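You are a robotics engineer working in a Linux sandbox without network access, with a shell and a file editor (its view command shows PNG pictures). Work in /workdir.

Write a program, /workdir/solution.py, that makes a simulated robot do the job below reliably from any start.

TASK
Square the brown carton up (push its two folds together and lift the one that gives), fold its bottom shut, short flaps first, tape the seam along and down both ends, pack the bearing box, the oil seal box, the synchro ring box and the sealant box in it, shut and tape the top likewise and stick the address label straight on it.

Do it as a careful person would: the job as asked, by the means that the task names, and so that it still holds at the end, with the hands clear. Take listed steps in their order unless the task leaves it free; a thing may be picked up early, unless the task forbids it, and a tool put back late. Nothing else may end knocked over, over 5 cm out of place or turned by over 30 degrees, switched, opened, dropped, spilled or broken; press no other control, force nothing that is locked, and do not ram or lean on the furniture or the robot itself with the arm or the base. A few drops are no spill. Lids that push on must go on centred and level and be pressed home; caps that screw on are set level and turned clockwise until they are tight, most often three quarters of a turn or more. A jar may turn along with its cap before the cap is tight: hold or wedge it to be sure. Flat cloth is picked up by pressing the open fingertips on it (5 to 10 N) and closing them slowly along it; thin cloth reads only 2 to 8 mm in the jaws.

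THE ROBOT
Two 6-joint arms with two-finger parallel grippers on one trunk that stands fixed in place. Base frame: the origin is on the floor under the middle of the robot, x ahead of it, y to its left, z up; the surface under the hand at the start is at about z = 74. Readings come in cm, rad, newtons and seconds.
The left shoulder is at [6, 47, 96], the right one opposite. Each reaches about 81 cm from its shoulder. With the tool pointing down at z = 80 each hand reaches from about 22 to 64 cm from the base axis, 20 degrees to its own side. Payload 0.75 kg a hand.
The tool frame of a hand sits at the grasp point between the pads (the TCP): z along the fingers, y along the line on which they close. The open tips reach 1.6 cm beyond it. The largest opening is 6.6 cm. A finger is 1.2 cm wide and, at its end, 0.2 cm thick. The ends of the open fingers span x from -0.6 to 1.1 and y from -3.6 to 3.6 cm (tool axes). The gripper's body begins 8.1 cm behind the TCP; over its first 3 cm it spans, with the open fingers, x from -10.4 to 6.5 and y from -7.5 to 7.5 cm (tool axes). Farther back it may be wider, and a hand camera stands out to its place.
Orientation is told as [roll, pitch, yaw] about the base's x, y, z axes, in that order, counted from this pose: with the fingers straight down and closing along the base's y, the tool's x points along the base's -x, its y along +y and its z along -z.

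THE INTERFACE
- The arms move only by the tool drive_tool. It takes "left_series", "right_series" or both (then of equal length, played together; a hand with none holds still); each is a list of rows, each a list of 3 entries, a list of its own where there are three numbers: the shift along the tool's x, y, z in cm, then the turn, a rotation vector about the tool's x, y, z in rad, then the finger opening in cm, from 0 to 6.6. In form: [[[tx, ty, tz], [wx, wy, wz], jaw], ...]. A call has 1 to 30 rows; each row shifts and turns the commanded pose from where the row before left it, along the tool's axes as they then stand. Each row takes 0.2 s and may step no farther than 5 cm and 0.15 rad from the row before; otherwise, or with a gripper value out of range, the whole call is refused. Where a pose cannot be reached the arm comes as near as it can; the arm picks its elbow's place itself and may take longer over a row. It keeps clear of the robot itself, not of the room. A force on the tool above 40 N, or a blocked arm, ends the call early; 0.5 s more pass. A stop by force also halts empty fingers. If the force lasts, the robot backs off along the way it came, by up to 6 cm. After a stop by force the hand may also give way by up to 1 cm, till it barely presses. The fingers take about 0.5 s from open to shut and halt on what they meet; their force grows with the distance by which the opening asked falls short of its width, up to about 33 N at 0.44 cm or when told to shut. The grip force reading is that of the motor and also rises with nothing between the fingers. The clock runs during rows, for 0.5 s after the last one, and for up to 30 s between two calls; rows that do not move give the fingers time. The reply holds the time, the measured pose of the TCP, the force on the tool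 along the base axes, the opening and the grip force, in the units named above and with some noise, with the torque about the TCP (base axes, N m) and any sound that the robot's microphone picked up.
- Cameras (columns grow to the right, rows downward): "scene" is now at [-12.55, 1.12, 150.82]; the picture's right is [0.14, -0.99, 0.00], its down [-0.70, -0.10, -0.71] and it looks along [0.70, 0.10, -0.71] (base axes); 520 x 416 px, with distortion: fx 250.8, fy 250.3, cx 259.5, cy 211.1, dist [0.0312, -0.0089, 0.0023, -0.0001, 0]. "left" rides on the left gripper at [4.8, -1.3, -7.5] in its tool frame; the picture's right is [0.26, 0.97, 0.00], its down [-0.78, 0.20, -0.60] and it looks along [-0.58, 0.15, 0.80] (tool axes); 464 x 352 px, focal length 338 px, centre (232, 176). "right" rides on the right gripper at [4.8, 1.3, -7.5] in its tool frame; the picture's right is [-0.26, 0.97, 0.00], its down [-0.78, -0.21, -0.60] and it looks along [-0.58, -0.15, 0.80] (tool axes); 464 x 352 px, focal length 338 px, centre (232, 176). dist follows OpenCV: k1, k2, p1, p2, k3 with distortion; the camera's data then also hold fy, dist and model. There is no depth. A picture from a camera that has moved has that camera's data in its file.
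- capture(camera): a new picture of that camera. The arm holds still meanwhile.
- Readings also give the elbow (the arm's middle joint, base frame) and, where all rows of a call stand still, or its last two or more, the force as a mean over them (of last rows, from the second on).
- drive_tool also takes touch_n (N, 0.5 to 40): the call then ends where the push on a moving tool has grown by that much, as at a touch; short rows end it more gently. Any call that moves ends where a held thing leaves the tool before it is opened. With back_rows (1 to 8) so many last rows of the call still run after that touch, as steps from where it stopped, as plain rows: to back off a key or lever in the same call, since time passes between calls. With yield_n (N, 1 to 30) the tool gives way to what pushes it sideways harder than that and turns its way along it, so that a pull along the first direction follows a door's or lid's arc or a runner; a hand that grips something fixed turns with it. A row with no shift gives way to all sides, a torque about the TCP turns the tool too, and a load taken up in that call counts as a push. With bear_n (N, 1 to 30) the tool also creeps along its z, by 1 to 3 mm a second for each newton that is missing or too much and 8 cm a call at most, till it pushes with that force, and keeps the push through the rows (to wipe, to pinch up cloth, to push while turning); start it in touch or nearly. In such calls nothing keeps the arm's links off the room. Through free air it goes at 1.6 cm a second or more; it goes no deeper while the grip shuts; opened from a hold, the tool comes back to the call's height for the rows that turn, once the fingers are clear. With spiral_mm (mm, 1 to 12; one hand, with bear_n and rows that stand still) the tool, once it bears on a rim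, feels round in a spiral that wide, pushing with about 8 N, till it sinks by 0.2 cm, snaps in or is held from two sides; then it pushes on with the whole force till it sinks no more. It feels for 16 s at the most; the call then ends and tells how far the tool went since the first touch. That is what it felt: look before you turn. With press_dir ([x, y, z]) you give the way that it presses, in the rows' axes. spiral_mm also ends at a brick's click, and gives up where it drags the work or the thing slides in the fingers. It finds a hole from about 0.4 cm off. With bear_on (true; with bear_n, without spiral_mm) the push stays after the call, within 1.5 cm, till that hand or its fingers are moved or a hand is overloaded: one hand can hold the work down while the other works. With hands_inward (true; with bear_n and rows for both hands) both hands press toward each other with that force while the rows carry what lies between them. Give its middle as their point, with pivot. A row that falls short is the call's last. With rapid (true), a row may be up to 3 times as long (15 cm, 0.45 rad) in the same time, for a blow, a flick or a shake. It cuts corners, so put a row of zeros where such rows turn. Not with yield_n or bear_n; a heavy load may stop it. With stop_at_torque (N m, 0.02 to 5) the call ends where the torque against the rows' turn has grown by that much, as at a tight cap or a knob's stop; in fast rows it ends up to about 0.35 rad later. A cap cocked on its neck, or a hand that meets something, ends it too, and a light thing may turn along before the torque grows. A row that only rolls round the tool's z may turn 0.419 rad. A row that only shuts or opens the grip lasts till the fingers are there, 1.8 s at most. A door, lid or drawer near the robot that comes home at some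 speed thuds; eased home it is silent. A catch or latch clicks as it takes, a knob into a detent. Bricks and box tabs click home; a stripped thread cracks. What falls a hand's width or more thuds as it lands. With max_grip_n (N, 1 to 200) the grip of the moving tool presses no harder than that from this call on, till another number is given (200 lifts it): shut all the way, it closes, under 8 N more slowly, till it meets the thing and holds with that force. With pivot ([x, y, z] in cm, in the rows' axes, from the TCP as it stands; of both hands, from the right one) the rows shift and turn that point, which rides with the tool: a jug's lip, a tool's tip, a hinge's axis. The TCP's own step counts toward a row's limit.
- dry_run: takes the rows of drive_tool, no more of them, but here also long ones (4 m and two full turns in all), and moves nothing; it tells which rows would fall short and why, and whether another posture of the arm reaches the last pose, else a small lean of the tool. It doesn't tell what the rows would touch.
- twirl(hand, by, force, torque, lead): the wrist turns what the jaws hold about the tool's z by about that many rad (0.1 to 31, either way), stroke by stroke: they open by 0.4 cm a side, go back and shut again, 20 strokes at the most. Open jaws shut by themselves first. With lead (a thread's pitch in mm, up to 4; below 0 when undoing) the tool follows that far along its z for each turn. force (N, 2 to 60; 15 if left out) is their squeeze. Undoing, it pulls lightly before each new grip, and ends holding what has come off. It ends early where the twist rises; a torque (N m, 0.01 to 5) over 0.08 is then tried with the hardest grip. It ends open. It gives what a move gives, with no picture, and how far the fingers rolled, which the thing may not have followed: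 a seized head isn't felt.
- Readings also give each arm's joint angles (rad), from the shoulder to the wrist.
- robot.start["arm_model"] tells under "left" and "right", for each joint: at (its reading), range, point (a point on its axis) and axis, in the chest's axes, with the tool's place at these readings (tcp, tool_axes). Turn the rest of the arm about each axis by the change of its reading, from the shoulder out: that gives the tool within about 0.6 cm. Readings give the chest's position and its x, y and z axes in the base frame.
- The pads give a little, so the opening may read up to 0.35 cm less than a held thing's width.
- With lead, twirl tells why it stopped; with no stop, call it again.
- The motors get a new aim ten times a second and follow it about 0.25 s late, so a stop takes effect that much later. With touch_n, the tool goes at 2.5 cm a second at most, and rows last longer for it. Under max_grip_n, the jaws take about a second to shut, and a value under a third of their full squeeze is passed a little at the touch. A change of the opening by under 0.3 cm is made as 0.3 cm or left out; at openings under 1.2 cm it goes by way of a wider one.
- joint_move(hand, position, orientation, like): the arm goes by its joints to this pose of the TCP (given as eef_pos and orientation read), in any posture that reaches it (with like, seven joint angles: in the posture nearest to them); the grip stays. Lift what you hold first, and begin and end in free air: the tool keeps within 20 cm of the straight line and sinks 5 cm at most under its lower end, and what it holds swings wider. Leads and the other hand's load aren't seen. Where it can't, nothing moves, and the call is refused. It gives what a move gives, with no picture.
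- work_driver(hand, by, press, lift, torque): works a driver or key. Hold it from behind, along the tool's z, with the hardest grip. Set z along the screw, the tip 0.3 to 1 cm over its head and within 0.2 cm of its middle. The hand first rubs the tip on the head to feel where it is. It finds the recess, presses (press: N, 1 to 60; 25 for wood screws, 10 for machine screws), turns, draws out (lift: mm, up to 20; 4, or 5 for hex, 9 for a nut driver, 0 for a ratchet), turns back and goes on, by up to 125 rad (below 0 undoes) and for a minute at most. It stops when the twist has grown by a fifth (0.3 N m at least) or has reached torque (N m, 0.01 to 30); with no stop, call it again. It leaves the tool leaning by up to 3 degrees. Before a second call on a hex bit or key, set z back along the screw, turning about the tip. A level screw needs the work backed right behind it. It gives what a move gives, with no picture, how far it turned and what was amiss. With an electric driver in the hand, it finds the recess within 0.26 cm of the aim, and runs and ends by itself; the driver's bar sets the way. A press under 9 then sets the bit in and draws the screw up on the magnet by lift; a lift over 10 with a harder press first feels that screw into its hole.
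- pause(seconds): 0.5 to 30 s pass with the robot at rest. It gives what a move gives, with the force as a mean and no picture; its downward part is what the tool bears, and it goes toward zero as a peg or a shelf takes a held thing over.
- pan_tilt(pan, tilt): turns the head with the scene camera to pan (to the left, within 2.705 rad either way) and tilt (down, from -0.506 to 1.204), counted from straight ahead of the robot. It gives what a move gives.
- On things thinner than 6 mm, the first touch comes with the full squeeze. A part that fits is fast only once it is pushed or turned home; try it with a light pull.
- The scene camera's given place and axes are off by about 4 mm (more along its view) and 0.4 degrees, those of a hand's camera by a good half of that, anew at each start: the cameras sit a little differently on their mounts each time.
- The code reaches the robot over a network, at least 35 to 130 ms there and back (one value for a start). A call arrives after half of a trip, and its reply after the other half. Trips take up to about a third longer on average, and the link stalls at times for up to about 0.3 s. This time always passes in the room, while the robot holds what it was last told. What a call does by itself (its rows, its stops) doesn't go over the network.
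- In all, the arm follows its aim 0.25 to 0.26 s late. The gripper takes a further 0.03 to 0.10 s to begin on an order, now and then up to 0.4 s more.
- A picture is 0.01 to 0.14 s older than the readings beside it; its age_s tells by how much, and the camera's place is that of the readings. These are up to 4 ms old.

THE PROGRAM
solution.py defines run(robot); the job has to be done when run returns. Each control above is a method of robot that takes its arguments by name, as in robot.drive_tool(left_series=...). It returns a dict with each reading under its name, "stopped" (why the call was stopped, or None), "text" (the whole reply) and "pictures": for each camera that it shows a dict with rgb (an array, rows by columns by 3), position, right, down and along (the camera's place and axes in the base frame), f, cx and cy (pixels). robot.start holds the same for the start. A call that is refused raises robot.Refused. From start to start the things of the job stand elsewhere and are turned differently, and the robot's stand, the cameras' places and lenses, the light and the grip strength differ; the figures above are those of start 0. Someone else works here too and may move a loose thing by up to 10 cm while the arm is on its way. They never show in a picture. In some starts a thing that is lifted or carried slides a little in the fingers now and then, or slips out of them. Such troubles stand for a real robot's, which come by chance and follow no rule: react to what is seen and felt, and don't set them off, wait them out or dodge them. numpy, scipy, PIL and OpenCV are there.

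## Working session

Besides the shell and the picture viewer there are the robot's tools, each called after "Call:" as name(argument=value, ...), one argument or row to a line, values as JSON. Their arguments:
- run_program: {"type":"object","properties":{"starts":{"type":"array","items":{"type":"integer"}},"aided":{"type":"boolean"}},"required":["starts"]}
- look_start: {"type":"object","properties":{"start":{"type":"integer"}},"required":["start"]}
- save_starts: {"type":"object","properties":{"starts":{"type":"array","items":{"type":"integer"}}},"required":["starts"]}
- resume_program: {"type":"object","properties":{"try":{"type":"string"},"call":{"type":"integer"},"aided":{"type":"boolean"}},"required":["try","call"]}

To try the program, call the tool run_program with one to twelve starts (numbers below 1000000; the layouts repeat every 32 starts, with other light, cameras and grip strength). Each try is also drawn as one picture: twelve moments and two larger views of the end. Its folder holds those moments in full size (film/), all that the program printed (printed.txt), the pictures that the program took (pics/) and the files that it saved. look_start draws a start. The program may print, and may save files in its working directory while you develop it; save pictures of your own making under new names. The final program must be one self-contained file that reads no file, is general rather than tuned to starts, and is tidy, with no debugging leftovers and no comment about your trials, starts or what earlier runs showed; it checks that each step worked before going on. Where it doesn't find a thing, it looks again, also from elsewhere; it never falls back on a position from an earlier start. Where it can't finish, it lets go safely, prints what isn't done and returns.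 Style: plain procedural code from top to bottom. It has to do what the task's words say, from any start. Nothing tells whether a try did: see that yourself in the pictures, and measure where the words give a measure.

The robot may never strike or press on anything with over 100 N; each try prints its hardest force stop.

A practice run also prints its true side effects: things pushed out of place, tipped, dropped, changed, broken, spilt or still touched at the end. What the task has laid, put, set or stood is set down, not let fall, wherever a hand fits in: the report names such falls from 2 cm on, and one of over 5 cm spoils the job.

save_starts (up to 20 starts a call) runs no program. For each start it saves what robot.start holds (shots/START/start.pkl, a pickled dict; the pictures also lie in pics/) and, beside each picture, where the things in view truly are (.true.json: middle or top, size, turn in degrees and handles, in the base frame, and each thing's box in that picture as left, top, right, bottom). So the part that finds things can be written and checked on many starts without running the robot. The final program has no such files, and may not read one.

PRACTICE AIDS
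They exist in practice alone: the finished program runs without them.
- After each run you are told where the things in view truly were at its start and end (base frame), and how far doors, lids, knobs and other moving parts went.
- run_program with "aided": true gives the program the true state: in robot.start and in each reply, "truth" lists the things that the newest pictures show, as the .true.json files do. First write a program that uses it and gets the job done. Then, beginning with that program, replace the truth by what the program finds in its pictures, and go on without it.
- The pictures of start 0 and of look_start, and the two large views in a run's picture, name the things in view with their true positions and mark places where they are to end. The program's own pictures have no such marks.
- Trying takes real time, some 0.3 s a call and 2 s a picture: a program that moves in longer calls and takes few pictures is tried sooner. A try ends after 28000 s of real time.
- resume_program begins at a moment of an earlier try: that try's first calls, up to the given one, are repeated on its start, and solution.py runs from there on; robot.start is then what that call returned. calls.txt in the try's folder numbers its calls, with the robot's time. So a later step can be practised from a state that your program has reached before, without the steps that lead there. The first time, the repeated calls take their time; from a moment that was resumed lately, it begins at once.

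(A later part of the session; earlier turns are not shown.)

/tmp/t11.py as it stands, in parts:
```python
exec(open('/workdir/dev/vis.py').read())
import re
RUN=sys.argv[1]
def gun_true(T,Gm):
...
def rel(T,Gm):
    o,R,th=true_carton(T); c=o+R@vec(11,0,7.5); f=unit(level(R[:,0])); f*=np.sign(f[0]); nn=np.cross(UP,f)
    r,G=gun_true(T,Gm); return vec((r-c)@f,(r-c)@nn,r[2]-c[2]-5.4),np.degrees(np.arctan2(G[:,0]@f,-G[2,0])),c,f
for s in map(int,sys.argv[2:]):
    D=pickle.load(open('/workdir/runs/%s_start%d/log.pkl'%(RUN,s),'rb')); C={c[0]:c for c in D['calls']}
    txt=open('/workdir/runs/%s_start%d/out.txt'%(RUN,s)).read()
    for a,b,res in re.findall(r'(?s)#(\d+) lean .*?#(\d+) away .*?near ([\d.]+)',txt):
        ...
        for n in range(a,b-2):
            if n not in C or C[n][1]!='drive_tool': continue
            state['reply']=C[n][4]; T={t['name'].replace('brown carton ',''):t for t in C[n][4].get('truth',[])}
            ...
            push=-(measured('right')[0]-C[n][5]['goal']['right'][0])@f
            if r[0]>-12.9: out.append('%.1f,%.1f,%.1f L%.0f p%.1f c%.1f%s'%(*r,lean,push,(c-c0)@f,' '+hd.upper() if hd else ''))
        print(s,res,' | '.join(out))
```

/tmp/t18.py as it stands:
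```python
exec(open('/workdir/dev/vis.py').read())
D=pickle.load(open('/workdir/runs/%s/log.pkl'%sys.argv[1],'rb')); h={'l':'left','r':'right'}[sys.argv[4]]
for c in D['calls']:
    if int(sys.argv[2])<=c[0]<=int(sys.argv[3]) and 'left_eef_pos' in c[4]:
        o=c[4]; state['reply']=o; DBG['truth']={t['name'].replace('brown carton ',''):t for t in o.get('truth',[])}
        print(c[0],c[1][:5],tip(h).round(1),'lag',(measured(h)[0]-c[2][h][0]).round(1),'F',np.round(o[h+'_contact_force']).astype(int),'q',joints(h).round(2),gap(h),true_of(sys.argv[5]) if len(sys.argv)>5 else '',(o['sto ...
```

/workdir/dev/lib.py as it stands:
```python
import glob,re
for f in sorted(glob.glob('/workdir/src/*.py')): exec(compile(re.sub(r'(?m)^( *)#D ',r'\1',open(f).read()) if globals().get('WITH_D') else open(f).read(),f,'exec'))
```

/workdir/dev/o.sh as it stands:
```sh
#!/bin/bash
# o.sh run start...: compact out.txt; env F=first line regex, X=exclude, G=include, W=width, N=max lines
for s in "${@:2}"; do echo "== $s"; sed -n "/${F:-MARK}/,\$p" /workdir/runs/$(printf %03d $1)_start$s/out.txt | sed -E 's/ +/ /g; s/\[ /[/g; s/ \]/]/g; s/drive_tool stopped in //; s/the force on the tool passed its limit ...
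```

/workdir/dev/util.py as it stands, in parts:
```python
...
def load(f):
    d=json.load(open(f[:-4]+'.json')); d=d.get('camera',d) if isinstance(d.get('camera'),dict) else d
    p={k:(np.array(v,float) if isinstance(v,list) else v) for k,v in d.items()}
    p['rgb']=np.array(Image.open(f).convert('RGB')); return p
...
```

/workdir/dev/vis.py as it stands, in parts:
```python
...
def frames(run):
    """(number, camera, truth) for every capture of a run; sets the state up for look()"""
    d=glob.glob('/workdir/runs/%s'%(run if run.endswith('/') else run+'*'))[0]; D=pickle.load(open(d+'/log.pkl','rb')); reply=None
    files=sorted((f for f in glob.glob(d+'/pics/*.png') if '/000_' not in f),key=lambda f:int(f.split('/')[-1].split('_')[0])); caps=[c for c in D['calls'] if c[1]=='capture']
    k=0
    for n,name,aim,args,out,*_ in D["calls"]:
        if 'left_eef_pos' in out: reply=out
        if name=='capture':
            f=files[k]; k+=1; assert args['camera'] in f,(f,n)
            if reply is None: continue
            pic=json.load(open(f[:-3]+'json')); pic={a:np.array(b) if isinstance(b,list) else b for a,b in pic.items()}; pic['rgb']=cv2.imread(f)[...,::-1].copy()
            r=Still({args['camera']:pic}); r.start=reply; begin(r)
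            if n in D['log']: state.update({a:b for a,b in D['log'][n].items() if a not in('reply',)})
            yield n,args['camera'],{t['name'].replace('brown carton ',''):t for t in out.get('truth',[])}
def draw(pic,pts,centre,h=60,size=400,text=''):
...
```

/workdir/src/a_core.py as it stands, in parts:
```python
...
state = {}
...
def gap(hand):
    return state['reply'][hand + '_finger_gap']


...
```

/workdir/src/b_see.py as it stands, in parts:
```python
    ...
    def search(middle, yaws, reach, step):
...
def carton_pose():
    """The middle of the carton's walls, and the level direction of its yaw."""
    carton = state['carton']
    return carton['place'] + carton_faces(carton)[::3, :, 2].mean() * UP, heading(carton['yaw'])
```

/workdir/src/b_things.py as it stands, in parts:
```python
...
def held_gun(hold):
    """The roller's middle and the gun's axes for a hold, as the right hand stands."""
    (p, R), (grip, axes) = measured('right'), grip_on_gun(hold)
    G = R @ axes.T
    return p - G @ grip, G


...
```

```bash
cd /workdir; F="hover" X="STOP|REFUSED|handle" W=200 dev/o.sh 95 67 | sed -E 's/ (l|r) \[.*//; s/ [bflr]T-?[0-9]+//g; s/(-?[0-9]+,-2 ){5,}/.../' | head -42
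```

```text
== 67
#195 hover nom [13.9 -14.4 -1.6] true [14.6 -14.6 -1.7] tz 1.5 2.18 [39.8 -10.4 86.6] yaw 169 
#199 beside nom [13 0 -5.3] true [13.7 0.4 -5.7] tz 2.4 2.18 [39.8 -10.5 86.6] yaw 169 13,-5
#204 wall nom [11.8 -0.3 -4.5] true [12.8 -0.1 -4.9] tz 2.9 2.18 [39.8 -10.5 86.6] yaw 169 12,-5 12,-5 11,-5 10,-5 10,-5+
#207 on nom [10.7 -0.1 -1] true [12.7 0.6 -1.5] tz 3.5 2.24 [39.8 -10.5 86.6] yaw 169 9,-3 9,-2 9,-1+
roller error 0.5
#211 over nom [9.2 0.1 2.2] true [10.1 0.5 1.7] tz 2.8 2.18 [39.8 -10.5 86.6] yaw 169 10,0 12,1 10,2
#216 top nom [0.5 -0.2 1.5] true [1.4 -0.3 0.9] tz 0.0 2.18 [39.8 -10.5 86.6] yaw 169 9,1+ 8,1+ 6,1+ 3,1+ 1,1+
 errors [-0.5 -0.5 -0.5 -0.5 -0.5]
#217 SAW [39.6 -10.5] yaw -11 0.31 | c [39.8 -10.5 86.6] yaw 169 th 90 bB90 fB90 lB90 rB90
#230 top nom [-13.7 -0.1 0.3] true [-10 -0.5 0.9] tz -1.6 2.38 [40 -9.6 86.6] yaw 169 -1,1+ -4,1+ -6,1 -8,1 -10,1 -11,1 -12,1 -13,1
 errors [-0.5 -0.5 -0.5 -0.5 -0.3 -0.1 0 0.1]
#232 SAW [40.2 -8] yaw -5 0.31 | c [40 -9.6 86.6] yaw 169 th 90 bB90 fB90 lB90 rB90
#235 lean 56 nom [-14.8 0.1 0.6] true [-13.8 -0.2 -0.3] tz 0.8 2.18 [40 -9.5 86.6] yaw 169 -11,2 -15,0SNAP
#242 stuck 0.3 nom [-13.4 0.6 -1.4] true [-12.7 0.2 -2.6] tz 1.5 2.21 [40 -9.5 86.6] yaw 169 ...-12,-2+
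#247 cut nom [-12.3 0.9 -4.3] true [-12.8 -0.2 -5.9] tz 2.2 2.28 [40 -9.5 86.6] yaw 169 -12,-3 -12,-4+ -12,-5 -12,-5 -12,-5SNAP
#250 away nom [-15.9 -12 -1.1] true [-16.8 -12.8 -2.7] tz 1.0 2.28 [40 -9.5 86.6] yaw 169 -16,-2
gun back ([43.8, -49.6, 76.9], -5.0, 0)
#264 SAW [39.8 -9.4] yaw -10 0.41 | c [40 -9.6 86.6] yaw 169 th 90 bB90 rB90
tape seam 0.67 near 0.71
Once more, as the tape does not cover the seam
#269 SAW [39.8 -9.3] yaw -9 0.39 | c [40 -9.5 86.6] yaw 169 th 90 bB90 fB90 rB90
hold [18.07 -0.73 0.39] 0.40 bias [0.52 0.81 -0.23]
#290 hover nom [13.9 -13.7 -1.6] true [14.5 -14.1 -1.7] tz 1.5 2.18 [40 -9.7 86.6] yaw 169 
#294 beside nom [12.8 -0 -5.6] true [13.5 -0.3 -5.7] tz 2.6 2.18 [40 -9.7 86.6] yaw 169 13,-5
#299 wall nom [11.8 -0.4 -4.6] true [12.7 -0.6 -4.7] tz 2.9 2.18 [40 -9.7 86.6] yaw 169 12,-5 12,-5 11,-5 10,-5 10,-5+
#302 on nom [10.5 0 -1] true [12.7 0.2 -1.2] tz 3.5 2.24 [40 -9.7 86.6] yaw 169 9,-3 9,-2 9,-1+
roller error 0.6
#306 over nom [8.9 0 2.4] true [9.5 0.3 2.1] tz 2.8 2.18 [40 -9.7 86.6] yaw 169 9,0+ 12,1 10,2
#311 top nom [0.6 0.1 1.3] true [1.5 -0.6 1] tz -0.4 2.18 [40 -9.7 86.6] yaw 169 9,1 8,1+ 6,1+ 3,1+ 1,1+
 errors [-0.3 -0.3 -0.3 -0.3 -0.3]
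#312 SAW [39.8 -9.7] yaw -11 0.33 | c [40 -9.7 86.6] yaw 169 th 90 bB90 fB90 lB90 rB90
#323 top nom [-11.7 0.2 1.3] true [-10.5 -0.5 1] tz -0.8 2.18 [40 -9.6 86.6] yaw 169 -1,1+ -4,1+ -6,1+ -8,1+ -10,1+ -11,1
 errors [-0.3 -0.3 -0.3 -0.3 -0.3 -0.3]
#325 SAW [39.9 -9.4] yaw -11 0.23 | c [40 -9.6 86.6] yaw 169 th 90 bB90 fB90 lB90 rB90
#327 OUT OF REACH ['right row 3 (row 3: joint 4 at its end (1 is at the shoulder); shor']
#330 lean 68 nom [-13.6 0.4 2.2] true [-12.6 0.1 1.6] tz 0.0 2.18 [40 -9.6 86.6] yaw 169 -11,2 -15,0
#353 OUT OF REACH ['right row 1 (row 1: joint 4 at its end (1 is at the shoulder); shor']
#361 not stuck 0.3 nom [-5.3 -0.4 -1.5] true [-3.7 -3.2 0.4] tz 0.3 2.31 [47.7 -11.4 86.6] yaw 180 ...-7,-2
#379 OUT OF REACH ['right row 1 (row 1: joint 4 at its end (1 is at the shoulder); shor']
#382 not stuck 1.8 nom [-6.4 1.7 -1] true [-5.8 -1 -1.6] tz 0.1 2.18 [47.8 -11.4 86.6] yaw 180 ...-7,-2
#403 not stuck -1.1 nom [-6.4 -1.2 -0.9] true [-5.8 -3.8 -1.4] tz -0.3 2.18 [47.8 -11.4 86.6] yaw 180 ...-7,-2
```

```bash
cd /workdir; cat > /tmp/t28.py <<'E'
exec(open('/workdir/dev/vis.py').read())
import re
RUN=sys.argv[1]
exec(open('/tmp/t11.py').read().split('RUN=sys.argv[1]')[1].split('for s in')[0])
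for s in map(int,sys.argv[2:]):
    D=pickle.load(open('/workdir/runs/%s_start%d/log.pkl'%(RUN,s),'rb')); C={c[0]:c for c in D['calls']}
    txt=open('/workdir/runs/%s_start%d/out.txt'%(RUN,s)).read()
    for t1,t2,a,b,res in re.findall(r'(?s)#(\d+) top .*?#(\d+) top .*?#(\d+) lean .*?#(\d+) (?:not )?stuck .*?near ([\d.]+)',txt):
        t1,t2,a,b=int(t1),int(t2),int(a),int(b); state.update(D['log'][a]); top=[]; wall=[]; mid,ff=carton_pose(); last=None; lastrip=None
        for n in range(t1,b+1):
            if n not in C or C[n][1]!='drive_tool': continue
            state['reply']=C[n][4]; T={t['name'].replace('brown carton ',''):t for t in C[n][4].get('truth',[])}
            try: r,lean,c,f=rel(T,held_gun(state['hold'])[1])
            except Exception: continue
            hd=''.join(l[7:11] for l in C[n][4]['text'].split('\n') if l.startswith('heard'))
            if n<=t2 and r[0]>-11.5: last='%.1f,%.1f'%tuple(r[:2])
            if n<=t2 and 'rip' in hd: lastrip='%.1f'%r[0]
            if n>=a and r[0]>-12.9 and len(wall)<4: wall.append('%.1f,%.1f,%.1f g%.2f%s'%(r[0],r[1],r[2],gap('right')-state['loose'],' '+hd.upper() if hd else ''))
            if n==a: la='%.1f,%.1f,%.1f L%.0f'%(*r,lean)
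        print(s,res,'top',last,'rip',lastrip,'lean',la,'wall',' | '.join(wall))
E
python3 /tmp/t28.py 095 67 68 70 71 72 74 75 78 79 88 90
```

```text
67 0.71 top -10.2,-1.5 rip -3.1 lean -13.7,-0.1,-0.3 L55 wall -12.8,0.3,-2.0 g0.00 | -12.7,0.3,-2.2 g0.00 | -12.7,0.3,-2.3 g0.00 | -12.7,0.7,-2.3 g0.00
67 0.57 top -10.6,-0.7 rip -9.5 lean -12.7,-0.1,1.6 L48 wall -12.7,-0.1,1.6 g0.00 | -12.5,-0.1,1.6 g0.00 | -12.2,0.3,1.1 g0.00 | -12.3,0.3,1.0 g0.00
67 1.00 top -10.5,-0.0 rip -9.5 lean -12.6,0.6,0.6 L68 wall -12.6,0.6,0.6 g0.00 | -12.6,1.1,-1.5 g0.00 | -12.6,1.1,-1.5 g0.00 | -12.6,0.9,-1.8 g0.00
67 1.00 top -10.3,-1.2 rip -10.3 lean -13.5,0.3,-0.2 L61 wall -12.5,0.5,-1.7 g0.00 | -12.5,0.8,-1.8 g0.00 | -12.5,0.8,-2.1 g0.00 | -12.4,0.7,-2.2 g0.00 RIP
68 0.00 top -10.3,-0.9 rip -10.3 lean -12.6,-0.2,1.9 L42 wall -12.6,-0.2,1.9 g0.00 | -12.4,-0.2,2.0 g0.00 | -12.5,-0.2,1.7 g0.00 | -12.3,0.1,1.7 g0.00
68 1.00 top -11.3,-0.4 rip -9.9 lean -14.7,-0.3,0.3 L71 wall -12.6,0.1,-1.7 g0.00 | -12.7,0.2,-1.9 g0.00 | -12.6,-0.0,-2.0 g0.00 | -12.5,-0.3,-2.6 g0.04 RIP
68 1.00 top -10.7,0.1 rip -9.8 lean -14.9,0.9,1.4 L56 wall -12.8,0.5,-1.9 g0.00 | -12.6,0.8,-2.1 g0.00 | -12.7,0.9,-2.3 g0.00 | -12.6,0.9,-2.8 g0.08
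70 1.00 top -10.2,-0.4 rip -10.2 lean -14.7,-1.3,-0.8 L62 wall -12.7,-0.8,-2.5 g0.01 | -12.5,-0.6,-2.7 g0.01 | -12.5,-0.5,-2.8 g0.01 | -12.5,-1.5,-3.3 g0.08 RIP
70 1.00 top -9.2,0.4 rip -9.2 lean -13.1,0.1,0.7 L56 wall -12.8,0.1,-1.7 g0.00 | -12.5,0.3,-1.5 g0.00 | -12.5,0.5,-1.8 g0.00 | -12.6,0.6,-2.3 g0.01
71 0.00 top -8.9,0.0 rip -12.7 lean -18.1,1.7,-0.3 L64 wall -12.7,2.5,-2.3 g-0.05 | -12.7,2.5,-2.6 g-0.03 | -12.6,2.5,-3.3 g0.02 | -12.6,2.1,-4.0 g0.09
71 0.00 top -9.3,0.2 rip -9.3 lean -18.1,0.8,-0.0 L55 wall -12.7,1.4,-2.0 g-0.05 | -12.5,1.4,-2.1 g-0.05 | -12.6,1.2,-2.6 g0.01 | -12.5,1.2,-3.2 g0.07
71 0.00 top -10.8,0.3 rip -10.8 lean -17.9,0.6,-0.0 L56 wall -12.6,1.2,-1.9 g0.00 | -12.5,1.4,-2.1 g0.00 | -12.5,1.2,-2.8 g0.06 | -12.4,1.0,-3.1 g0.10
71 0.00 top -10.8,0.1 rip -10.8 lean -18.2,0.8,-0.1 L61 wall -12.7,1.1,-2.2 g-0.02 | -12.5,1.5,-2.5 g-0.02 | -12.5,1.1,-3.2 g0.04 | -12.5,1.0,-3.7 g0.12
72 1.00 top -10.0,-0.9 rip -10.0 lean -14.5,-0.1,1.6 L54 wall -12.7,0.2,-1.4 g0.00 | -12.7,0.1,-1.9 g0.00 | -12.6,0.0,-2.2 g0.00 | -12.5,-0.1,-2.4 g0.02 RIP
74 1.00 top -10.2,-0.1 rip -10.2 lean -15.9,0.6,0.5 L70 wall -12.9,1.1,-1.4 g0.00 | -12.7,1.1,-1.9 g0.00 | -12.6,1.1,-2.0 g0.00 | -12.6,1.1,-2.2 g0.00 RIP
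74 1.00 top -10.1,0.5 rip -10.1 lean -16.1,1.2,0.3 L70 wall -12.5,1.5,-1.5 g0.00 | -12.7,1.8,-2.0 g0.00 | -12.6,1.7,-2.0 g0.00 RIP
75 1.00 top -10.0,0.0 rip -10.0 lean -15.0,-0.4,0.2 L65 wall -12.6,0.3,-1.7 g0.00 | -12.5,0.3,-2.0 g0.00 | -12.5,0.1,-2.3 g0.00 RIP
75 1.00 top -10.2,-0.0 rip -9.3 lean -14.6,0.3,0.2 L69 wall -12.8,0.6,-1.6 g0.00 | -12.5,0.6,-1.7 g0.00 | -12.5,0.9,-2.0 g0.00 | -12.6,0.9,-2.2 g0.00 RIP
78 1.00 top -9.9,-0.6 rip -9.9 lean -14.1,-0.6,0.3 L56 wall -12.8,-0.8,-2.0 g0.00 | -12.6,-0.4,-1.9 g0.00 | -12.5,0.1,-2.1 g0.00 | -12.5,0.2,-2.0 g0.00
78 1.00 top -9.7,-0.3 rip -9.7 lean -13.4,-0.1,0.2 L57 wall -12.7,-0.3,-1.8 g0.00 | -12.5,0.1,-1.7 g0.00 | -12.4,0.1,-1.9 g0.00 | -12.4,0.4,-1.9 g0.00
79 1.00 top -9.8,-0.6 rip -9.8 lean -14.6,-1.1,0.7 L69 wall -12.8,-0.7,-1.6 g0.00 | -12.7,-0.4,-1.7 g0.00 | -12.8,-0.3,-2.0 g0.00 | -12.7,-0.5,-2.4 g0.04 RIP
79 1.00 top -10.3,0.0 rip -9.5 lean -14.0,-0.1,0.2 L57 wall -12.8,0.2,-1.4 g0.00 | -12.6,0.4,-1.6 g0.00 | -12.4,0.2,-2.1 g0.00 | -12.5,0.5,-2.2 g0.00
88 1.00 top -9.8,-1.0 rip -9.8 lean -14.3,0.4,0.1 L54 wall -12.7,0.4,-1.8 g0.00 | -12.5,0.9,-1.9 g0.00 | -12.6,1.0,-1.9 g0.00 | -12.3,1.0,-2.0 g0.00
88 1.00 top -10.5,-0.1 rip -9.2 lean -14.4,0.2,0.1 L60 wall -12.7,0.6,-1.1 g0.00 | -12.4,0.6,-1.3 g0.00 | -12.5,0.7,-1.8 g0.00 | -12.5,0.4,-2.2 g0.00
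90 1.00 top -9.9,-0.7 rip -9.9 lean -14.6,-0.4,0.8 L61 wall -12.6,-0.0,-1.1 g0.00 | -12.7,0.3,-1.7 g0.00 | -12.7,-0.0,-2.1 g0.02 | -12.5,-0.5,-2.4 g0.08 RIP
```

```bash
cd /workdir; cat > /tmp/t29.py <<'E'
import re,glob,numpy as np
num=r'\[\s*([-\d.]+)\s+([-\d.]+)'
for d in sorted(glob.glob('/workdir/runs/095_start*')):
    L=open(d+'/out.txt').read().split('\n'); out=[]; k=0
    for i,l in enumerate(L):
        if re.match(r'#\d+ top nom',l):
            for m in L[i+1:i+4]:
                if 'SAW' in m:
                    a=re.search('SAW '+num+r'\s*\] yaw (-?\d+) share ([\d.]+).*c '+num+r'.*?yaw (-?\d+)',m)
                    x,y,yw,sh,X,Y,YW=map(float,a.groups()); YW=(YW+90)%180-90
                    out.append('%s %.2f dy %.1f dyaw %d (y %.1f)'%('AB'[k%2],sh,y-Y,yw-YW,Y))
            k+=1
    print(d[-2:],' | '.join(out))
E
python3 /tmp/t29.py; python3 /tmp/t18.py 095_start67 216 231 l | sed 's/  */ /g; s/ q .*//' | head -12
```

```text
67 A 0.31 dy 0.0 dyaw 0 (y -10.5) | B 0.31 dy 1.6 dyaw 6 (y -9.6) | A 0.33 dy 0.0 dyaw 0 (y -9.7) | B 0.23 dy 0.2 dyaw 0 (y -9.6) | A 0.32 dy 0.0 dyaw 0 (y -10.5) | B 0.35 dy 0.1 dyaw 0 (y -10.7) | A 0.37 dy 0.0 dyaw 1 (y -10.8) | B 0.40 dy 0.1 dyaw -1 (y -10.6)
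68 A 0.34 dy -0.1 dyaw 0 (y -8.6) | B 0.18 dy 0.1 dyaw -1 (y -8.6) | A 0.36 dy -0.1 dyaw 1 (y -9.6) | B 0.30 dy 0.1 dyaw 1 (y -9.6) | A 0.40 dy 0.0 dyaw -1 (y -10.0) | B 0.36 dy -0.3 dyaw -3 (y -10.0)
70 A 0.39 dy 0.6 dyaw 3 (y -18.4) | B 0.28 dy 0.5 dyaw 3 (y -17.8) | A 0.47 dy 0.0 dyaw -1 (y -17.8) | B 0.37 dy 0.1 dyaw -2 (y -17.8)
71 A 0.39 dy 0.0 dyaw 0 (y -11.6) | B 0.40 dy 0.1 dyaw 0 (y -11.2) | A 0.37 dy 0.0 dyaw 0 (y -11.2) | B 0.40 dy 0.1 dyaw 0 (y -11.2) | A 0.39 dy 0.1 dyaw 0 (y -11.3) | B 0.42 dy 0.1 dyaw 0 (y -11.2) | A 0.39 dy 0.1 dyaw 0 (y -11.3) | B 0.42 dy 0.1 dyaw 0 (y -11.2)
72 A 0.39 dy 0.6 dyaw 3 (y -12.2) | B 0.36 dy 0.1 dyaw -2 (y -11.6)
74 A 0.40 dy 0.3 dyaw 2 (y -12.0) | B 0.34 dy 0.1 dyaw 1 (y -11.7) | A 0.44 dy 0.0 dyaw -1 (y -10.9) | B 0.39 dy 0.0 dyaw -1 (y -10.9)
75 A 0.40 dy 0.3 dyaw 2 (y -12.9) | B 0.37 dy 0.2 dyaw 0 (y -12.6) | A 0.40 dy 0.0 dyaw 0 (y -10.9) | B 0.38 dy 0.1 dyaw -2 (y -10.9)
77 
78 A 0.41 dy 0.0 dyaw -1 (y -10.7) | B 0.39 dy 0.1 dyaw -1 (y -10.4) | A 0.42 dy 0.1 dyaw 0 (y -10.4) | B 0.40 dy 0.2 dyaw 0 (y -10.4)
79 A 0.37 dy 0.2 dyaw 1 (y -11.4) | B 0.38 dy 0.1 dyaw 0 (y -10.8) | A 0.41 dy 0.1 dyaw 1 (y -11.6) | B 0.38 dy 0.1 dyaw -1 (y -11.6)
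88 A 0.35 dy -0.2 dyaw -1 (y -13.1) | B 0.36 dy -0.3 dyaw -4 (y -12.0) | A 0.38 dy 0.0 dyaw 0 (y -12.1) | B 0.33 dy 0.0 dyaw -2 (y -11.9)
90 A 0.43 dy 0.1 dyaw 1 (y -17.3) | B 0.31 dy 0.1 dyaw 1 (y -17.3)
216 drive [ 35.5 -10.7 93.2] lag [-0.3 -1.1 4.1] F [-3 2 26]
218 drive [38.2 -3.4 96.8] lag [ 0.2 -0.1 -2.2] F [ 7 -7 -2]
219 drive [37.8 -4.1 94.5] lag [ 0.1 0.1 -0.5] F [ 2 -1 2]
220 drive [37.5 -4.3 93.5] lag [-0.1 0. -0.4] F [ 1 -1 3]
221 drive [37.8 -4.6 93.2] lag [-0. -0.3 0.7] F [ 2 -2 10]
222 drive [38. -4.8 93.2] lag [ 0.2 -0.7 2.8] F [-2 3 20]
223 drive [38. -4.8 93.2] lag [ 0.2 -0.7 2.8] F [-3 3 20]
224 drive [38. -4.8 93.2] lag [ 0.3 -0.7 2.8] F [-2 3 21]
225 drive [38. -4.8 93.2] lag [ 0.3 -0.7 2.8] F [-3 2 20]
226 drive [38. -4.8 93.2] lag [ 0.3 -0.7 2.8] F [-2 2 21]
227 drive [38. -4.8 93.2] lag [ 0.3 -0.7 2.8] F [-2 2 21]
228 drive [38.1 -4.8 93.2] lag [ 0.3 -0.7 2.8] F [-3 2 20]
```

```bash
cd /workdir; cat > /tmp/t30.py <<'E'
exec(open('/workdir/dev/vis.py').read())
import re
RUN=sys.argv[1]
exec(open('/tmp/t11.py').read().split('RUN=sys.argv[1]')[1].split('for s in')[0])
for s in map(int,sys.argv[2:]):
    D=pickle.load(open('/workdir/runs/%s_start%d/log.pkl'%(RUN,s),'rb')); C={c[0]:c for c in D['calls']}
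    txt=open('/workdir/runs/%s_start%d/out.txt'%(RUN,s)).read()
    for t1,t2 in re.findall(r'(?s)#(\d+) top .*?#(\d+) top ',txt)[:2]:
        t1,t2=int(t1),int(t2); state.update(D['log'][t1]); out=[]; c0=None
        for n in range(t1-4,t2+1):
            if n not in C or C[n][1]!='drive_tool': continue
            state['reply']=C[n][4]; T={t['name'].replace('brown carton ',''):t for t in C[n][4].get('truth',[])}
            try: r,lean,c,f=rel(T,held_gun(state['hold'])[1])
            except Exception: continue
            if c0 is None: c0=c
            hd='+' if 'rip' in C[n][4]['text'] else ''
            out.append('%.0f:%.1f(%.1f)%s'%(r[0],r[1],(c-c0)[1],hd))
        print(s,' '.join(out))
E
python3 /tmp/t30.py 095 67 70 72 74 79 88 90
```

```text
67 10:1.0(0.0)+ 9:0.8(0.0)+ 6:0.3(0.0)+ 4:0.2(0.0)+ 1:-0.0(0.0)+ 1:-0.6(0.9) 1:-0.6(0.9) 1:-0.6(0.9) 1:-0.5(0.9) 1:-0.5(0.9) -1:-1.0(0.9)+ -3:-1.3(0.9)+ -6:-1.4(0.9) -7:-1.7(0.9) -8:-1.5(0.9) -9:-1.6(0.9) -9:-1.8(0.9) -10:-1.5(0.9)
67 10:0.7(0.0) 9:0.1(0.0)+ 6:-0.3(0.0)+ 4:-0.3(0.0)+ 1:-0.3(0.0)+ 1:-0.3(0.1) 1:-0.4(0.1) 1:-0.4(0.1) 1:-0.4(0.1) 1:-0.4(0.1) -1:-0.8(0.1)+ -3:-0.7(0.1)+ -6:-0.9(0.1)+ -8:-0.8(0.1)+ -10:-0.5(0.1)+ -11:-0.7(0.1)
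70 9:2.0(0.0) 9:1.5(-0.0) 8:1.3(-0.1)+ 6:0.4(-0.1) 4:0.4(-0.1)+ 4:0.4(0.5) 4:0.4(0.5) 4:0.4(0.5) 4:0.2(0.5) 4:0.1(0.5) 2:0.1(0.5)+ -1:0.2(0.5)+ -3:-0.0(0.5)+ -5:-0.0(0.5)+ -7:-0.4(0.5)+ -8:-0.4(0.5)+ -9:-0.2(0.5) -10:-0.4(0.5)+
70 10:1.0(0.0)+ 9:0.5(0.0)+ 6:0.4(0.0)+ 4:0.4(0.0)+ 2:0.5(0.0)+ 2:0.5(0.0) 2:0.5(0.0) 2:0.5(0.0) 2:0.5(0.0) 2:0.5(0.0) -1:0.5(0.0)+ -3:0.1(0.0)+ -6:0.3(0.0)+ -8:0.3(0.0)+ -9:0.4(0.0)+ -12:0.3(0.0)
72 9:0.2(0.0)+ 8:-0.6(0.0)+ 6:-0.2(0.0)+ 3:-0.7(0.0)+ 1:-0.6(0.0)+ 0:-1.1(0.5) 1:-1.1(0.5) 1:-1.1(0.5) 1:-1.1(0.5) 1:-1.1(0.5) -1:-0.7(0.6)+ -4:-0.7(0.6)+ -6:-0.8(0.6) -8:-0.9(0.6)+ -10:-0.9(0.6)+ -12:-1.2(0.6)
74 10:1.3(0.0) 9:0.7(0.0)+ 6:0.2(0.0)+ 4:0.0(0.0)+ 1:0.1(0.0)+ 1:-0.2(0.3) 1:-0.2(0.3) 1:-0.2(0.3) 1:-0.3(0.3) 1:-0.1(0.3) -1:0.2(0.3)+ -4:0.3(0.3)+ -6:0.2(0.3)+ -8:0.1(0.3)+ -10:-0.1(0.3)+ -13:-0.1(0.3)
74 10:0.7(0.0)+ 9:0.6(0.0)+ 6:0.5(0.0)+ 3:0.2(0.0)+ 1:0.4(0.0)+ 1:0.5(0.0) 1:0.3(0.0) 1:0.3(0.0) 1:0.3(0.0) 1:0.3(0.0) -2:0.8(0.0)+ -4:0.5(0.0)+ -6:0.4(0.0)+ -8:0.6(0.0)+ -10:0.5(0.0)+ -13:0.3(0.0)
79 9:0.9(0.0)+ 8:0.3(-0.0) 6:-0.1(-0.0)+ 4:-0.0(-0.0)+ 1:-0.1(-0.0)+ 1:-0.3(0.6) 1:-0.2(0.6) 1:-0.2(0.5) 1:-0.2(0.5) 1:-0.2(0.5) 1:-0.2(0.5) -1:-0.5(0.5)+ -4:-0.3(0.5)+ -6:-0.6(0.5)+ -8:-0.6(0.5)+ -10:-0.6(0.5)+ -12:-0.8(0.5)
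79 10:1.3(0.0)+ 9:0.9(0.0)+ 6:0.6(0.0)+ 4:0.4(0.0) 3:0.2(0.0)+ 2:0.3(0.0) 2:0.3(0.0) 2:0.3(0.0) 2:0.3(0.0) 2:0.3(0.0) 2:0.3(0.0) -1:0.7(0.0)+ -3:0.5(0.0)+ -5:-0.1(-0.0)+ -8:0.1(-0.0)+ -10:-0.2(-0.0)+ -10:0.0(-0.0)
88 9:0.7(0.0) 9:0.5(-0.4)+ 6:0.3(-0.4)+ 3:0.6(-0.4)+ 1:0.7(-0.4)+ 1:0.2(0.6) 1:0.2(0.6) 1:0.2(0.6) 1:0.2(0.6) 0:0.2(0.6) -1:-0.8(0.5)+ -3:-0.9(0.5)+ -6:-0.9(0.5)+ -8:-0.9(0.5)+ -10:-1.0(0.5)+ -12:-1.1(0.6)
88 10:1.2(0.0) 9:0.9(0.0)+ 6:0.7(0.0)+ 4:0.6(0.0)+ 1:0.5(0.0)+ 1:0.5(0.1) 1:0.5(0.1) 1:0.5(0.1) 1:0.5(0.1) 1:0.5(0.2) -1:0.1(0.2)+ -3:0.0(0.2)+ -6:0.1(0.2)+ -8:0.0(0.2)+ -9:0.1(0.2)+ -11:-0.1(0.2)
90 10:-0.2(0.0)+ 9:-0.9(-0.0) 7:-1.1(-0.0)+ 5:-0.7(-0.0)+ 2:-0.5(-0.0)+ 2:-0.9(-0.1) 2:-0.9(-0.1) 2:-0.9(-0.1) 2:-0.9(-0.1) 2:-0.9(-0.1) 0:-0.7(-0.1)+ -3:-0.7(-0.1)+ -5:-0.7(-0.1)+ -7:-0.8(-0.1)+ -9:-0.8(-0.1)+ -10:-0.7(-0.1)+ -14:-1.1(-0.1)
```

```bash
cd /workdir; for s in 88; do F="MARK 5" X="REFUSED|out c|pinch" W=190 dev/o.sh 95 $s | sed '/steady/,$d' | sed -E 's/ [bflr]T-?[0-9]+//g; s/ \| c .* th [0-9]+/ |/'; done;  for s in 88 67 70; do F="MARK 12" X="REFUSED|out c|pinch|deep" W=190 dev/o.sh 95 $s | sed '/Once more/q' | tail -7 | sed -E 's/ [bflr]B-?[0-9]+//g; s/ \| c .* th [0-9]+/ |/'; done
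```

```text
== 88
MARK 5 shutting and taping its bottom call 87 t 122 cpu 14
#88 SAW [42.3 -11] yaw 1 0.42 walls 90 right 0 far -4 left 3 near 2 | 
#92 SAW [42.3 -10.9] yaw 1 0.43 | 
#108 deep c [42.1 -11.8 86.6] yaw 174 th 93 fB-8 lB108 l [35.9 -5 100.1] r [48.5 -9.7 90.1]
#113 SAW [41.6 -12] yaw -5 0.50 walls 90 right 2 far 48 left 2 near 2 | 
#116 SAW [41.6 -12] yaw -5 0.49 | lB57
#132 deep c [41.4 -13.1 86.6] yaw 175 th 87 fB-15 lB57 rB118 l [49 -6.7 99.8] r [35.3 -11.3 88.6]
#137 SAW [41.4 -12.3] yaw -5 0.54 walls 88 right 3 far 48 left -9 near 62 | lB57 rB62
#141 SAW [41.4 -12.4] yaw -5 0.54 | fB-4 lB57 rB62
#155 hold c [40.3 -12.5 86.6] yaw 173 th 87 bB-3 fB-3 lB84 rB84 l [48 -7.1 100.3] r [44.8 -15 90]
#156 STOP row 2 (right hand): the arm was blocked (hand on something outside); the commanded pose is now the 
#157 OUT OF REACH ['right row 3 (row 3: joint 6 at its end (1 is at the shoulder); shor']
#157 left 50 at 6.5 c [38.4 -11.1 86.6] yaw 176 th 89 bB-3 fB-2 lB83 rB86 l [48 -7.2 100.4] r [43.4 -13.2 89.8]
#159 STOP row 19 (left hand):  40 N 
#160 down at 6.5 c [38.5 -14.7 88] yaw 172 up 8/-82 th 89 fB3 lB57 rB62 l [52.5 -13.1 99.4] r [37.7 -10.2 102.6]
#165 SAW [36.6 -14.4] yaw -9 0.51 walls 90 right 0 far 57 left 3 near 51 | lB57 rB62
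Once more, as the short flaps do not stay under the long one
#168 SAW [36.6 -14.4] yaw -9 0.51 walls 90 right 0 far 57 left 3 near 57 | lB57 rB62
#170 SAW [36.7 -14.4] yaw -9 0.50 | lB57 rB62
#179 SAW [41.4 -11.2] yaw 1 0.55 walls 93 right 0 far 48 left 3 near 57 | rB62
#183 SAW [41.4 -11.1] yaw 1 0.55 | lB57 rB62
#196 STOP row 3 (right hand):  40 N 
#198 hold c [40.4 -11 86.6] yaw -180 th 87 bB-4 fB-2 lB71 rB77 l [48.3 -5.1 100.3] r [45.5 -13.9 90.6]
#199 left 50 at 6.5 c [40.2 -12.2 86.4] yaw 177 up 0/-89 th 90 fB11 lB73 rB77 l [48.9 -11.1 98.8] r [45.4 -14.5 90.2]
#201 STOP row 11 (left hand):  40 N 
#202 down at 6.5 c [40.9 -14.8 86.6] yaw 177 th 90 fB8 lB72 rB67 l [49.9 -13 98.8] r [41.9 -12.4 103.7]
#206 SAW [40.4 -13.7] yaw -3 0.54 walls 88 right -6 far 57 left 9 near 50 | lB57 rB62
Once more, as the short flaps do not stay under the long one
#209 SAW [40.4 -13.7] yaw -3 0.55 walls 90 right -6 far 58 left 9 near 48 | lB57 rB62
#211 SAW [40.5 -13.7] yaw -3 0.55 | lB57 rB62
#220 SAW [42.2 -11.3] yaw -0 0.57 walls 87 right 0 far 58 left 3 near 57 | rB62
#224 SAW [42.2 -11.2] yaw 1 0.57 | lB57 rB62
#237 STOP row 2 (right hand):  40 N 
#239 hold c [41.4 -11.3 86.6] yaw 178 th 87 fB-2 lB81 rB91 l [48.7 -5.6 100.3] r [45.3 -13.2 90.3]
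#240 left 50 at 6.5 c [41.5 -11.6 86.6] yaw 176 up -0/-89 th 91 fB41 lB85 rB92 l [48.5 -12.2 97.5] r [45.3 -13.4 90]
#242 down at 6.5 c [41.3 -11.1 86.6] yaw 176 th 90 fB84 lB89 rB89 l [48.4 -14.3 92.3] r [43.8 -13.3 103.6]
#246 SAW [41.2 -10.6] yaw -4 0.53 walls 90 right -2 far 88 left 3 near 82 | rB86
Once more, as the short flaps do not stay under the long one
#249 SAW [41.2 -10.5] yaw -4 0.52 walls 90 right -2 far 88 left 3 near 82 | rB86
#252 SAW [41.2 -10.4] yaw -3 0.51 | fB41 lB86 rB86
#266 hold c [41.2 -10.8 86.6] yaw 176 th 90 bB-2 fB45 lB94 rB104 l [48.6 -5 97.6] r [43.7 -12.6 89.3]
#267 left 50 at 6.5 c [41.2 -11 86.6] yaw 176 th 90 fB72 lB94 rB105 l [48.3 -11 94.7] r [43.6 -12.6 89.2]
#269 down at 6.5 c [40.1 -11.9 86.6] yaw 171 up 0/-89 th 90 fB90 lB90 rB90 l [47.8 -13.8 92.2] r [42.5 -12 103.3]
#273 SAW [40 -11] yaw -9 0.51 walls 90 right 0 far 87 left 45 near 82 | lB87 rB87
#275 SAW [40.1 -11.1] yaw -10 0.51 | fB46 lB87 rB87
#284 SAW [41.7 -11.3] yaw -1 0.54 walls 90 right 0 far 87 left 50 near 82 | rB87
#288 SAW [41.6 -11.1] yaw -0 0.54 | fB46 lB86 rB87
#782 SAW [43.4 -16.5] yaw 4 0.53 | bT-5 fT-26 lT63 rT57
#794 hold c [43.1 -17.8 79.2] yaw -2 th 90 bT-8 fT-32 lT102 rT93 l [50.4 -8.6 92] r [46.1 -18.7 82]
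#795 left 50 at 6.5 c [43.1 -17.8 79.2] yaw -2 th 90 bT-9 fT19 lT103 rT94 l [50 -17.5 91.1] r [46 -18.7 81.9]
#797 STOP row 17 (left hand):  40 N 
#798 down at 0.5 c [40.8 -20.2 79.2] yaw -1 th 90 bT-9 fT8 lT72 rT70 l [48.3 -17.9 91.4] r [45 -17.8 97.6]
#802 SAW [39.8 -19.9] yaw 1 0.52 walls 90 right -10 far 58 left -3 near 64 | bT-9 fT-2 lT63 rT57
Once more, as the short flaps do not stay under the long one
#971 hold c [41.3 -23.3 79.2] yaw 1 th 90 bT-2 fT-49 lT90 rT77 l [46.9 -11.8 91.4] r [45.8 -20.8 83.1]
#972 left 50 at 5.0 c [41.4 -23.3 79.2] yaw 1 th 90 bT-11 fT15 lT87 rT78 l [47.7 -20.5 91.9] r [46.7 -22.4 82.9]
#974 OUT OF REACH ['left row 18 (row 18: joint 2 at its end (1 is at the shoulder); sho']
#974 down at -4.0 c [38.4 -25.2 79.2] yaw 2 th 90 bT-12 fT5 lT60 rT58 l [42.2 -22.8 91.8] r [44.5 -21.7 96.1]
#975 STOP row 4 (left hand):  42 N 
#979 SAW [38.3 -25.1] yaw 2 0.56 walls 90 right -14 far 60 left 0 near 60 | bT-12 lT59 rT58
Once more, as the short flaps do not stay under the long one
#670 hold c [39.4 -23 79.2] yaw 1 th 90 bT-19 fT-25 lT105 rT97 l [44.8 -14.2 91.4] r [42.3 -23.7 81.6]
#671 left 29 at 5.0 c [39.4 -23 79.2] yaw 1 th 90 bT-19 fT18 lT105 rT97 l [45.4 -19.8 91.8] r [42.3 -23.7 81.6]
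#673 STOP row 20 (left hand):  40 N 
#673 OUT OF REACH ['left row 19 (row 19: joint 2 at its end (1 is at the shoulder); sho']
#674 down at -4.0 c [34.6 -27.8 79.2] yaw -0 th 90 bT-10 fT4 lT63 rT58 l [40.2 -23.1 92.2] r [41.6 -24.3 96.9]
#678 SAW [32.8 -27.4] yaw 4 0.52 walls 90 right -12 far 60 left -3 near 50 | bT-10 fT-4 lT63 rT58
Once more, as the short flaps do not stay under the long one
```

```bash
cd /workdir; for s in 88 67 70; do F="MARK 12" X="REFUSED|out c" W=150 dev/o.sh 95 $s | sed '/hold c/q' | sed -E 's/ [bflr]B-?[0-9]+//g; s/ \| c .* th [0-9]+/ |/'; done
```

```text
== 88
MARK 12 shutting and taping its top call 714 t 965 cpu 64
#716 SAW [39.2 -24.8] yaw -3 0.39 walls 92 right -20 far -4 left -22 near 3 | bT-16 fT-26
#719 SAW [39.2 -24.8] yaw -4 0.39 | bT-16 fT-26
#722 pinch r tip [38.9 -33.5 86.9] miss [0.2 -0.1 -0.2] [-0 0 1] trim [0 0.1 0.1] F [1 -1 4] gap 0.26 q [0.2 0.1 2.1 0.4 0.9 -0]
#728 SAW [41.7 -11.8] yaw -0 0.38 walls 90 right -6 far -4 left -24 near 3 | bT-5
#733 SAW [41.7 -11.9] yaw 0 0.33 | bT-5 fT-26
#749 deep c [42.4 -13 79.2] yaw -0 th 90 bT-3 fT-27 rT107 l [35.8 -4.4 92.4] r [48.5 -11.1 82.7]
#754 SAW [42.8 -13.7] yaw 0 0.43 walls 90 right -6 far 58 left -26 near 0 | bT-5
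#757 SAW [42.7 -13.8] yaw 1 0.41 | bT-5 fT-26 rT57
#773 deep c [43.8 -16.4 79.2] yaw 4 th 90 bT-5 fT-34 lT119 rT57 l [49.9 -6.4 91.9] r [36.5 -13.8 81.7]
#778 SAW [43.4 -16.5] yaw 4 0.53 walls 90 right -6 far 58 left -24 near 63 | bT-5 lT63
#782 SAW [43.4 -16.5] yaw 4 0.53 | bT-5 fT-26 lT63 rT57
#794 hold c [43.1 -17.8 79.2] yaw -2 th 90 bT-8 fT-32 lT102 rT93 l [50.4 -8.6 92] r [46.1 -18.7 82]
== 67
MARK 12 shutting and taping its top call 888 t 1104 cpu 50
#890 SAW [39.6 -22.2] yaw -1 0.46 walls 90 right -15 far -3 left -30 near 3 | bT-16
#893 SAW [39.6 -22.2] yaw -1 0.44 | bT-16 fT-29
#896 pinch r tip [39.4 -30.7 87.1] miss [-0 -0 -0.1] [-0 0 -0] trim [0 0.1 0.1] F [2 1 4] gap 0.23 q [0.3 0.1 2 0.3 0.9 0.2]
#902 SAW [41.4 -11.4] yaw 3 0.43 walls 90 right -6 far -4 left -30 near 3 | bT-7
#907 SAW [41.4 -11.4] yaw 3 0.42 | bT-7 fT-29
#923 deep c [42.9 -15.2 79.3] yaw 8 th 90 bT-7 fT-57 rT116 l [34.4 -4.6 90.4] r [48.2 -10.5 81.5]
#928 SAW [42.7 -15] yaw 7 0.45 walls 92 right -8 far 60 left -30 near 3 | bT-7
#931 SAW [42.7 -15.1] yaw 6 0.45 | bT-7 fT-30 rT58
#947 deep c [42.5 -20 79.3] yaw 7 th 90 bT-7 fT-54 lT115 rT58 l [47.9 -7.8 90.8] r [36.1 -15.7 81.5]
#952 SAW [42.6 -19.3] yaw 9 0.53 walls 92 right -8 far 60 left -30 near 56 | bT-7 lT59 rT58
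#956 SAW [42.6 -19.4] yaw 9 0.54 | bT-7 fT-30 lT59 rT58
#969 STOP row 2 (right hand):  42 N 
#971 hold c [41.3 -23.3 79.2] yaw 1 th 90 bT-2 fT-49 lT90 rT77 l [46.9 -11.8 91.4] r [45.8 -20.8 83.1]
== 70
MARK 12 shutting and taping its top call 591 t 789 cpu 49
#593 SAW [39.4 -31.9] yaw -1 0.45 walls 92 right -15 far -3 left -27 near 3 | bT-16 fT-27
#596 SAW [39.3 -31.9] yaw -1 0.46 | bT-16 fT-27
#599 pinch r tip [39.2 -40.3 87.1] miss [-0.1 0 -0.1] [-0 0 1] trim [0.1 0.2 0.1] F [-2 -1 3] gap 0.24 q [0 0.1 2.1 0.3 1 -0.1]
#605 SAW [39.3 -18.6] yaw -0 0.39 walls 92 right -6 far -3 left -27 near 3 | bT-6
#610 SAW [39.3 -18.7] yaw -1 0.36 | bT-6 fT-27
#626 deep c [39.6 -19.5 79.2] yaw -1 th 90 bT-5 fT-19 rT111 l [33.5 -11.3 91.6] r [46.1 -17.9 82.5]
#631 SAW [39.4 -19.5] yaw -1 0.46 walls 92 right -6 far 60 left -21 near 3 | bT-5 rT58
#634 SAW [39.4 -19.5] yaw -2 0.43 | bT-5 fT-21 rT58
#650 deep c [40.2 -21.2 79.2] yaw 2 th 90 bT-5 fT-23 lT122 rT58 l [46.6 -12.5 91.4] r [33 -19.4 81.4]
#655 SAW [40 -21.2] yaw 2 0.55 walls 90 right -6 far 60 left -24 near 60 | bT-5 lT63 rT58
#659 SAW [40 -21.2] yaw 2 0.53 | bT-5 fT-24 lT63 rT58
#670 hold c [39.4 -23 79.2] yaw 1 th 90 bT-19 fT-25 lT105 rT97 l [44.8 -14.2 91.4] r [42.3 -23.7 81.6]
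```

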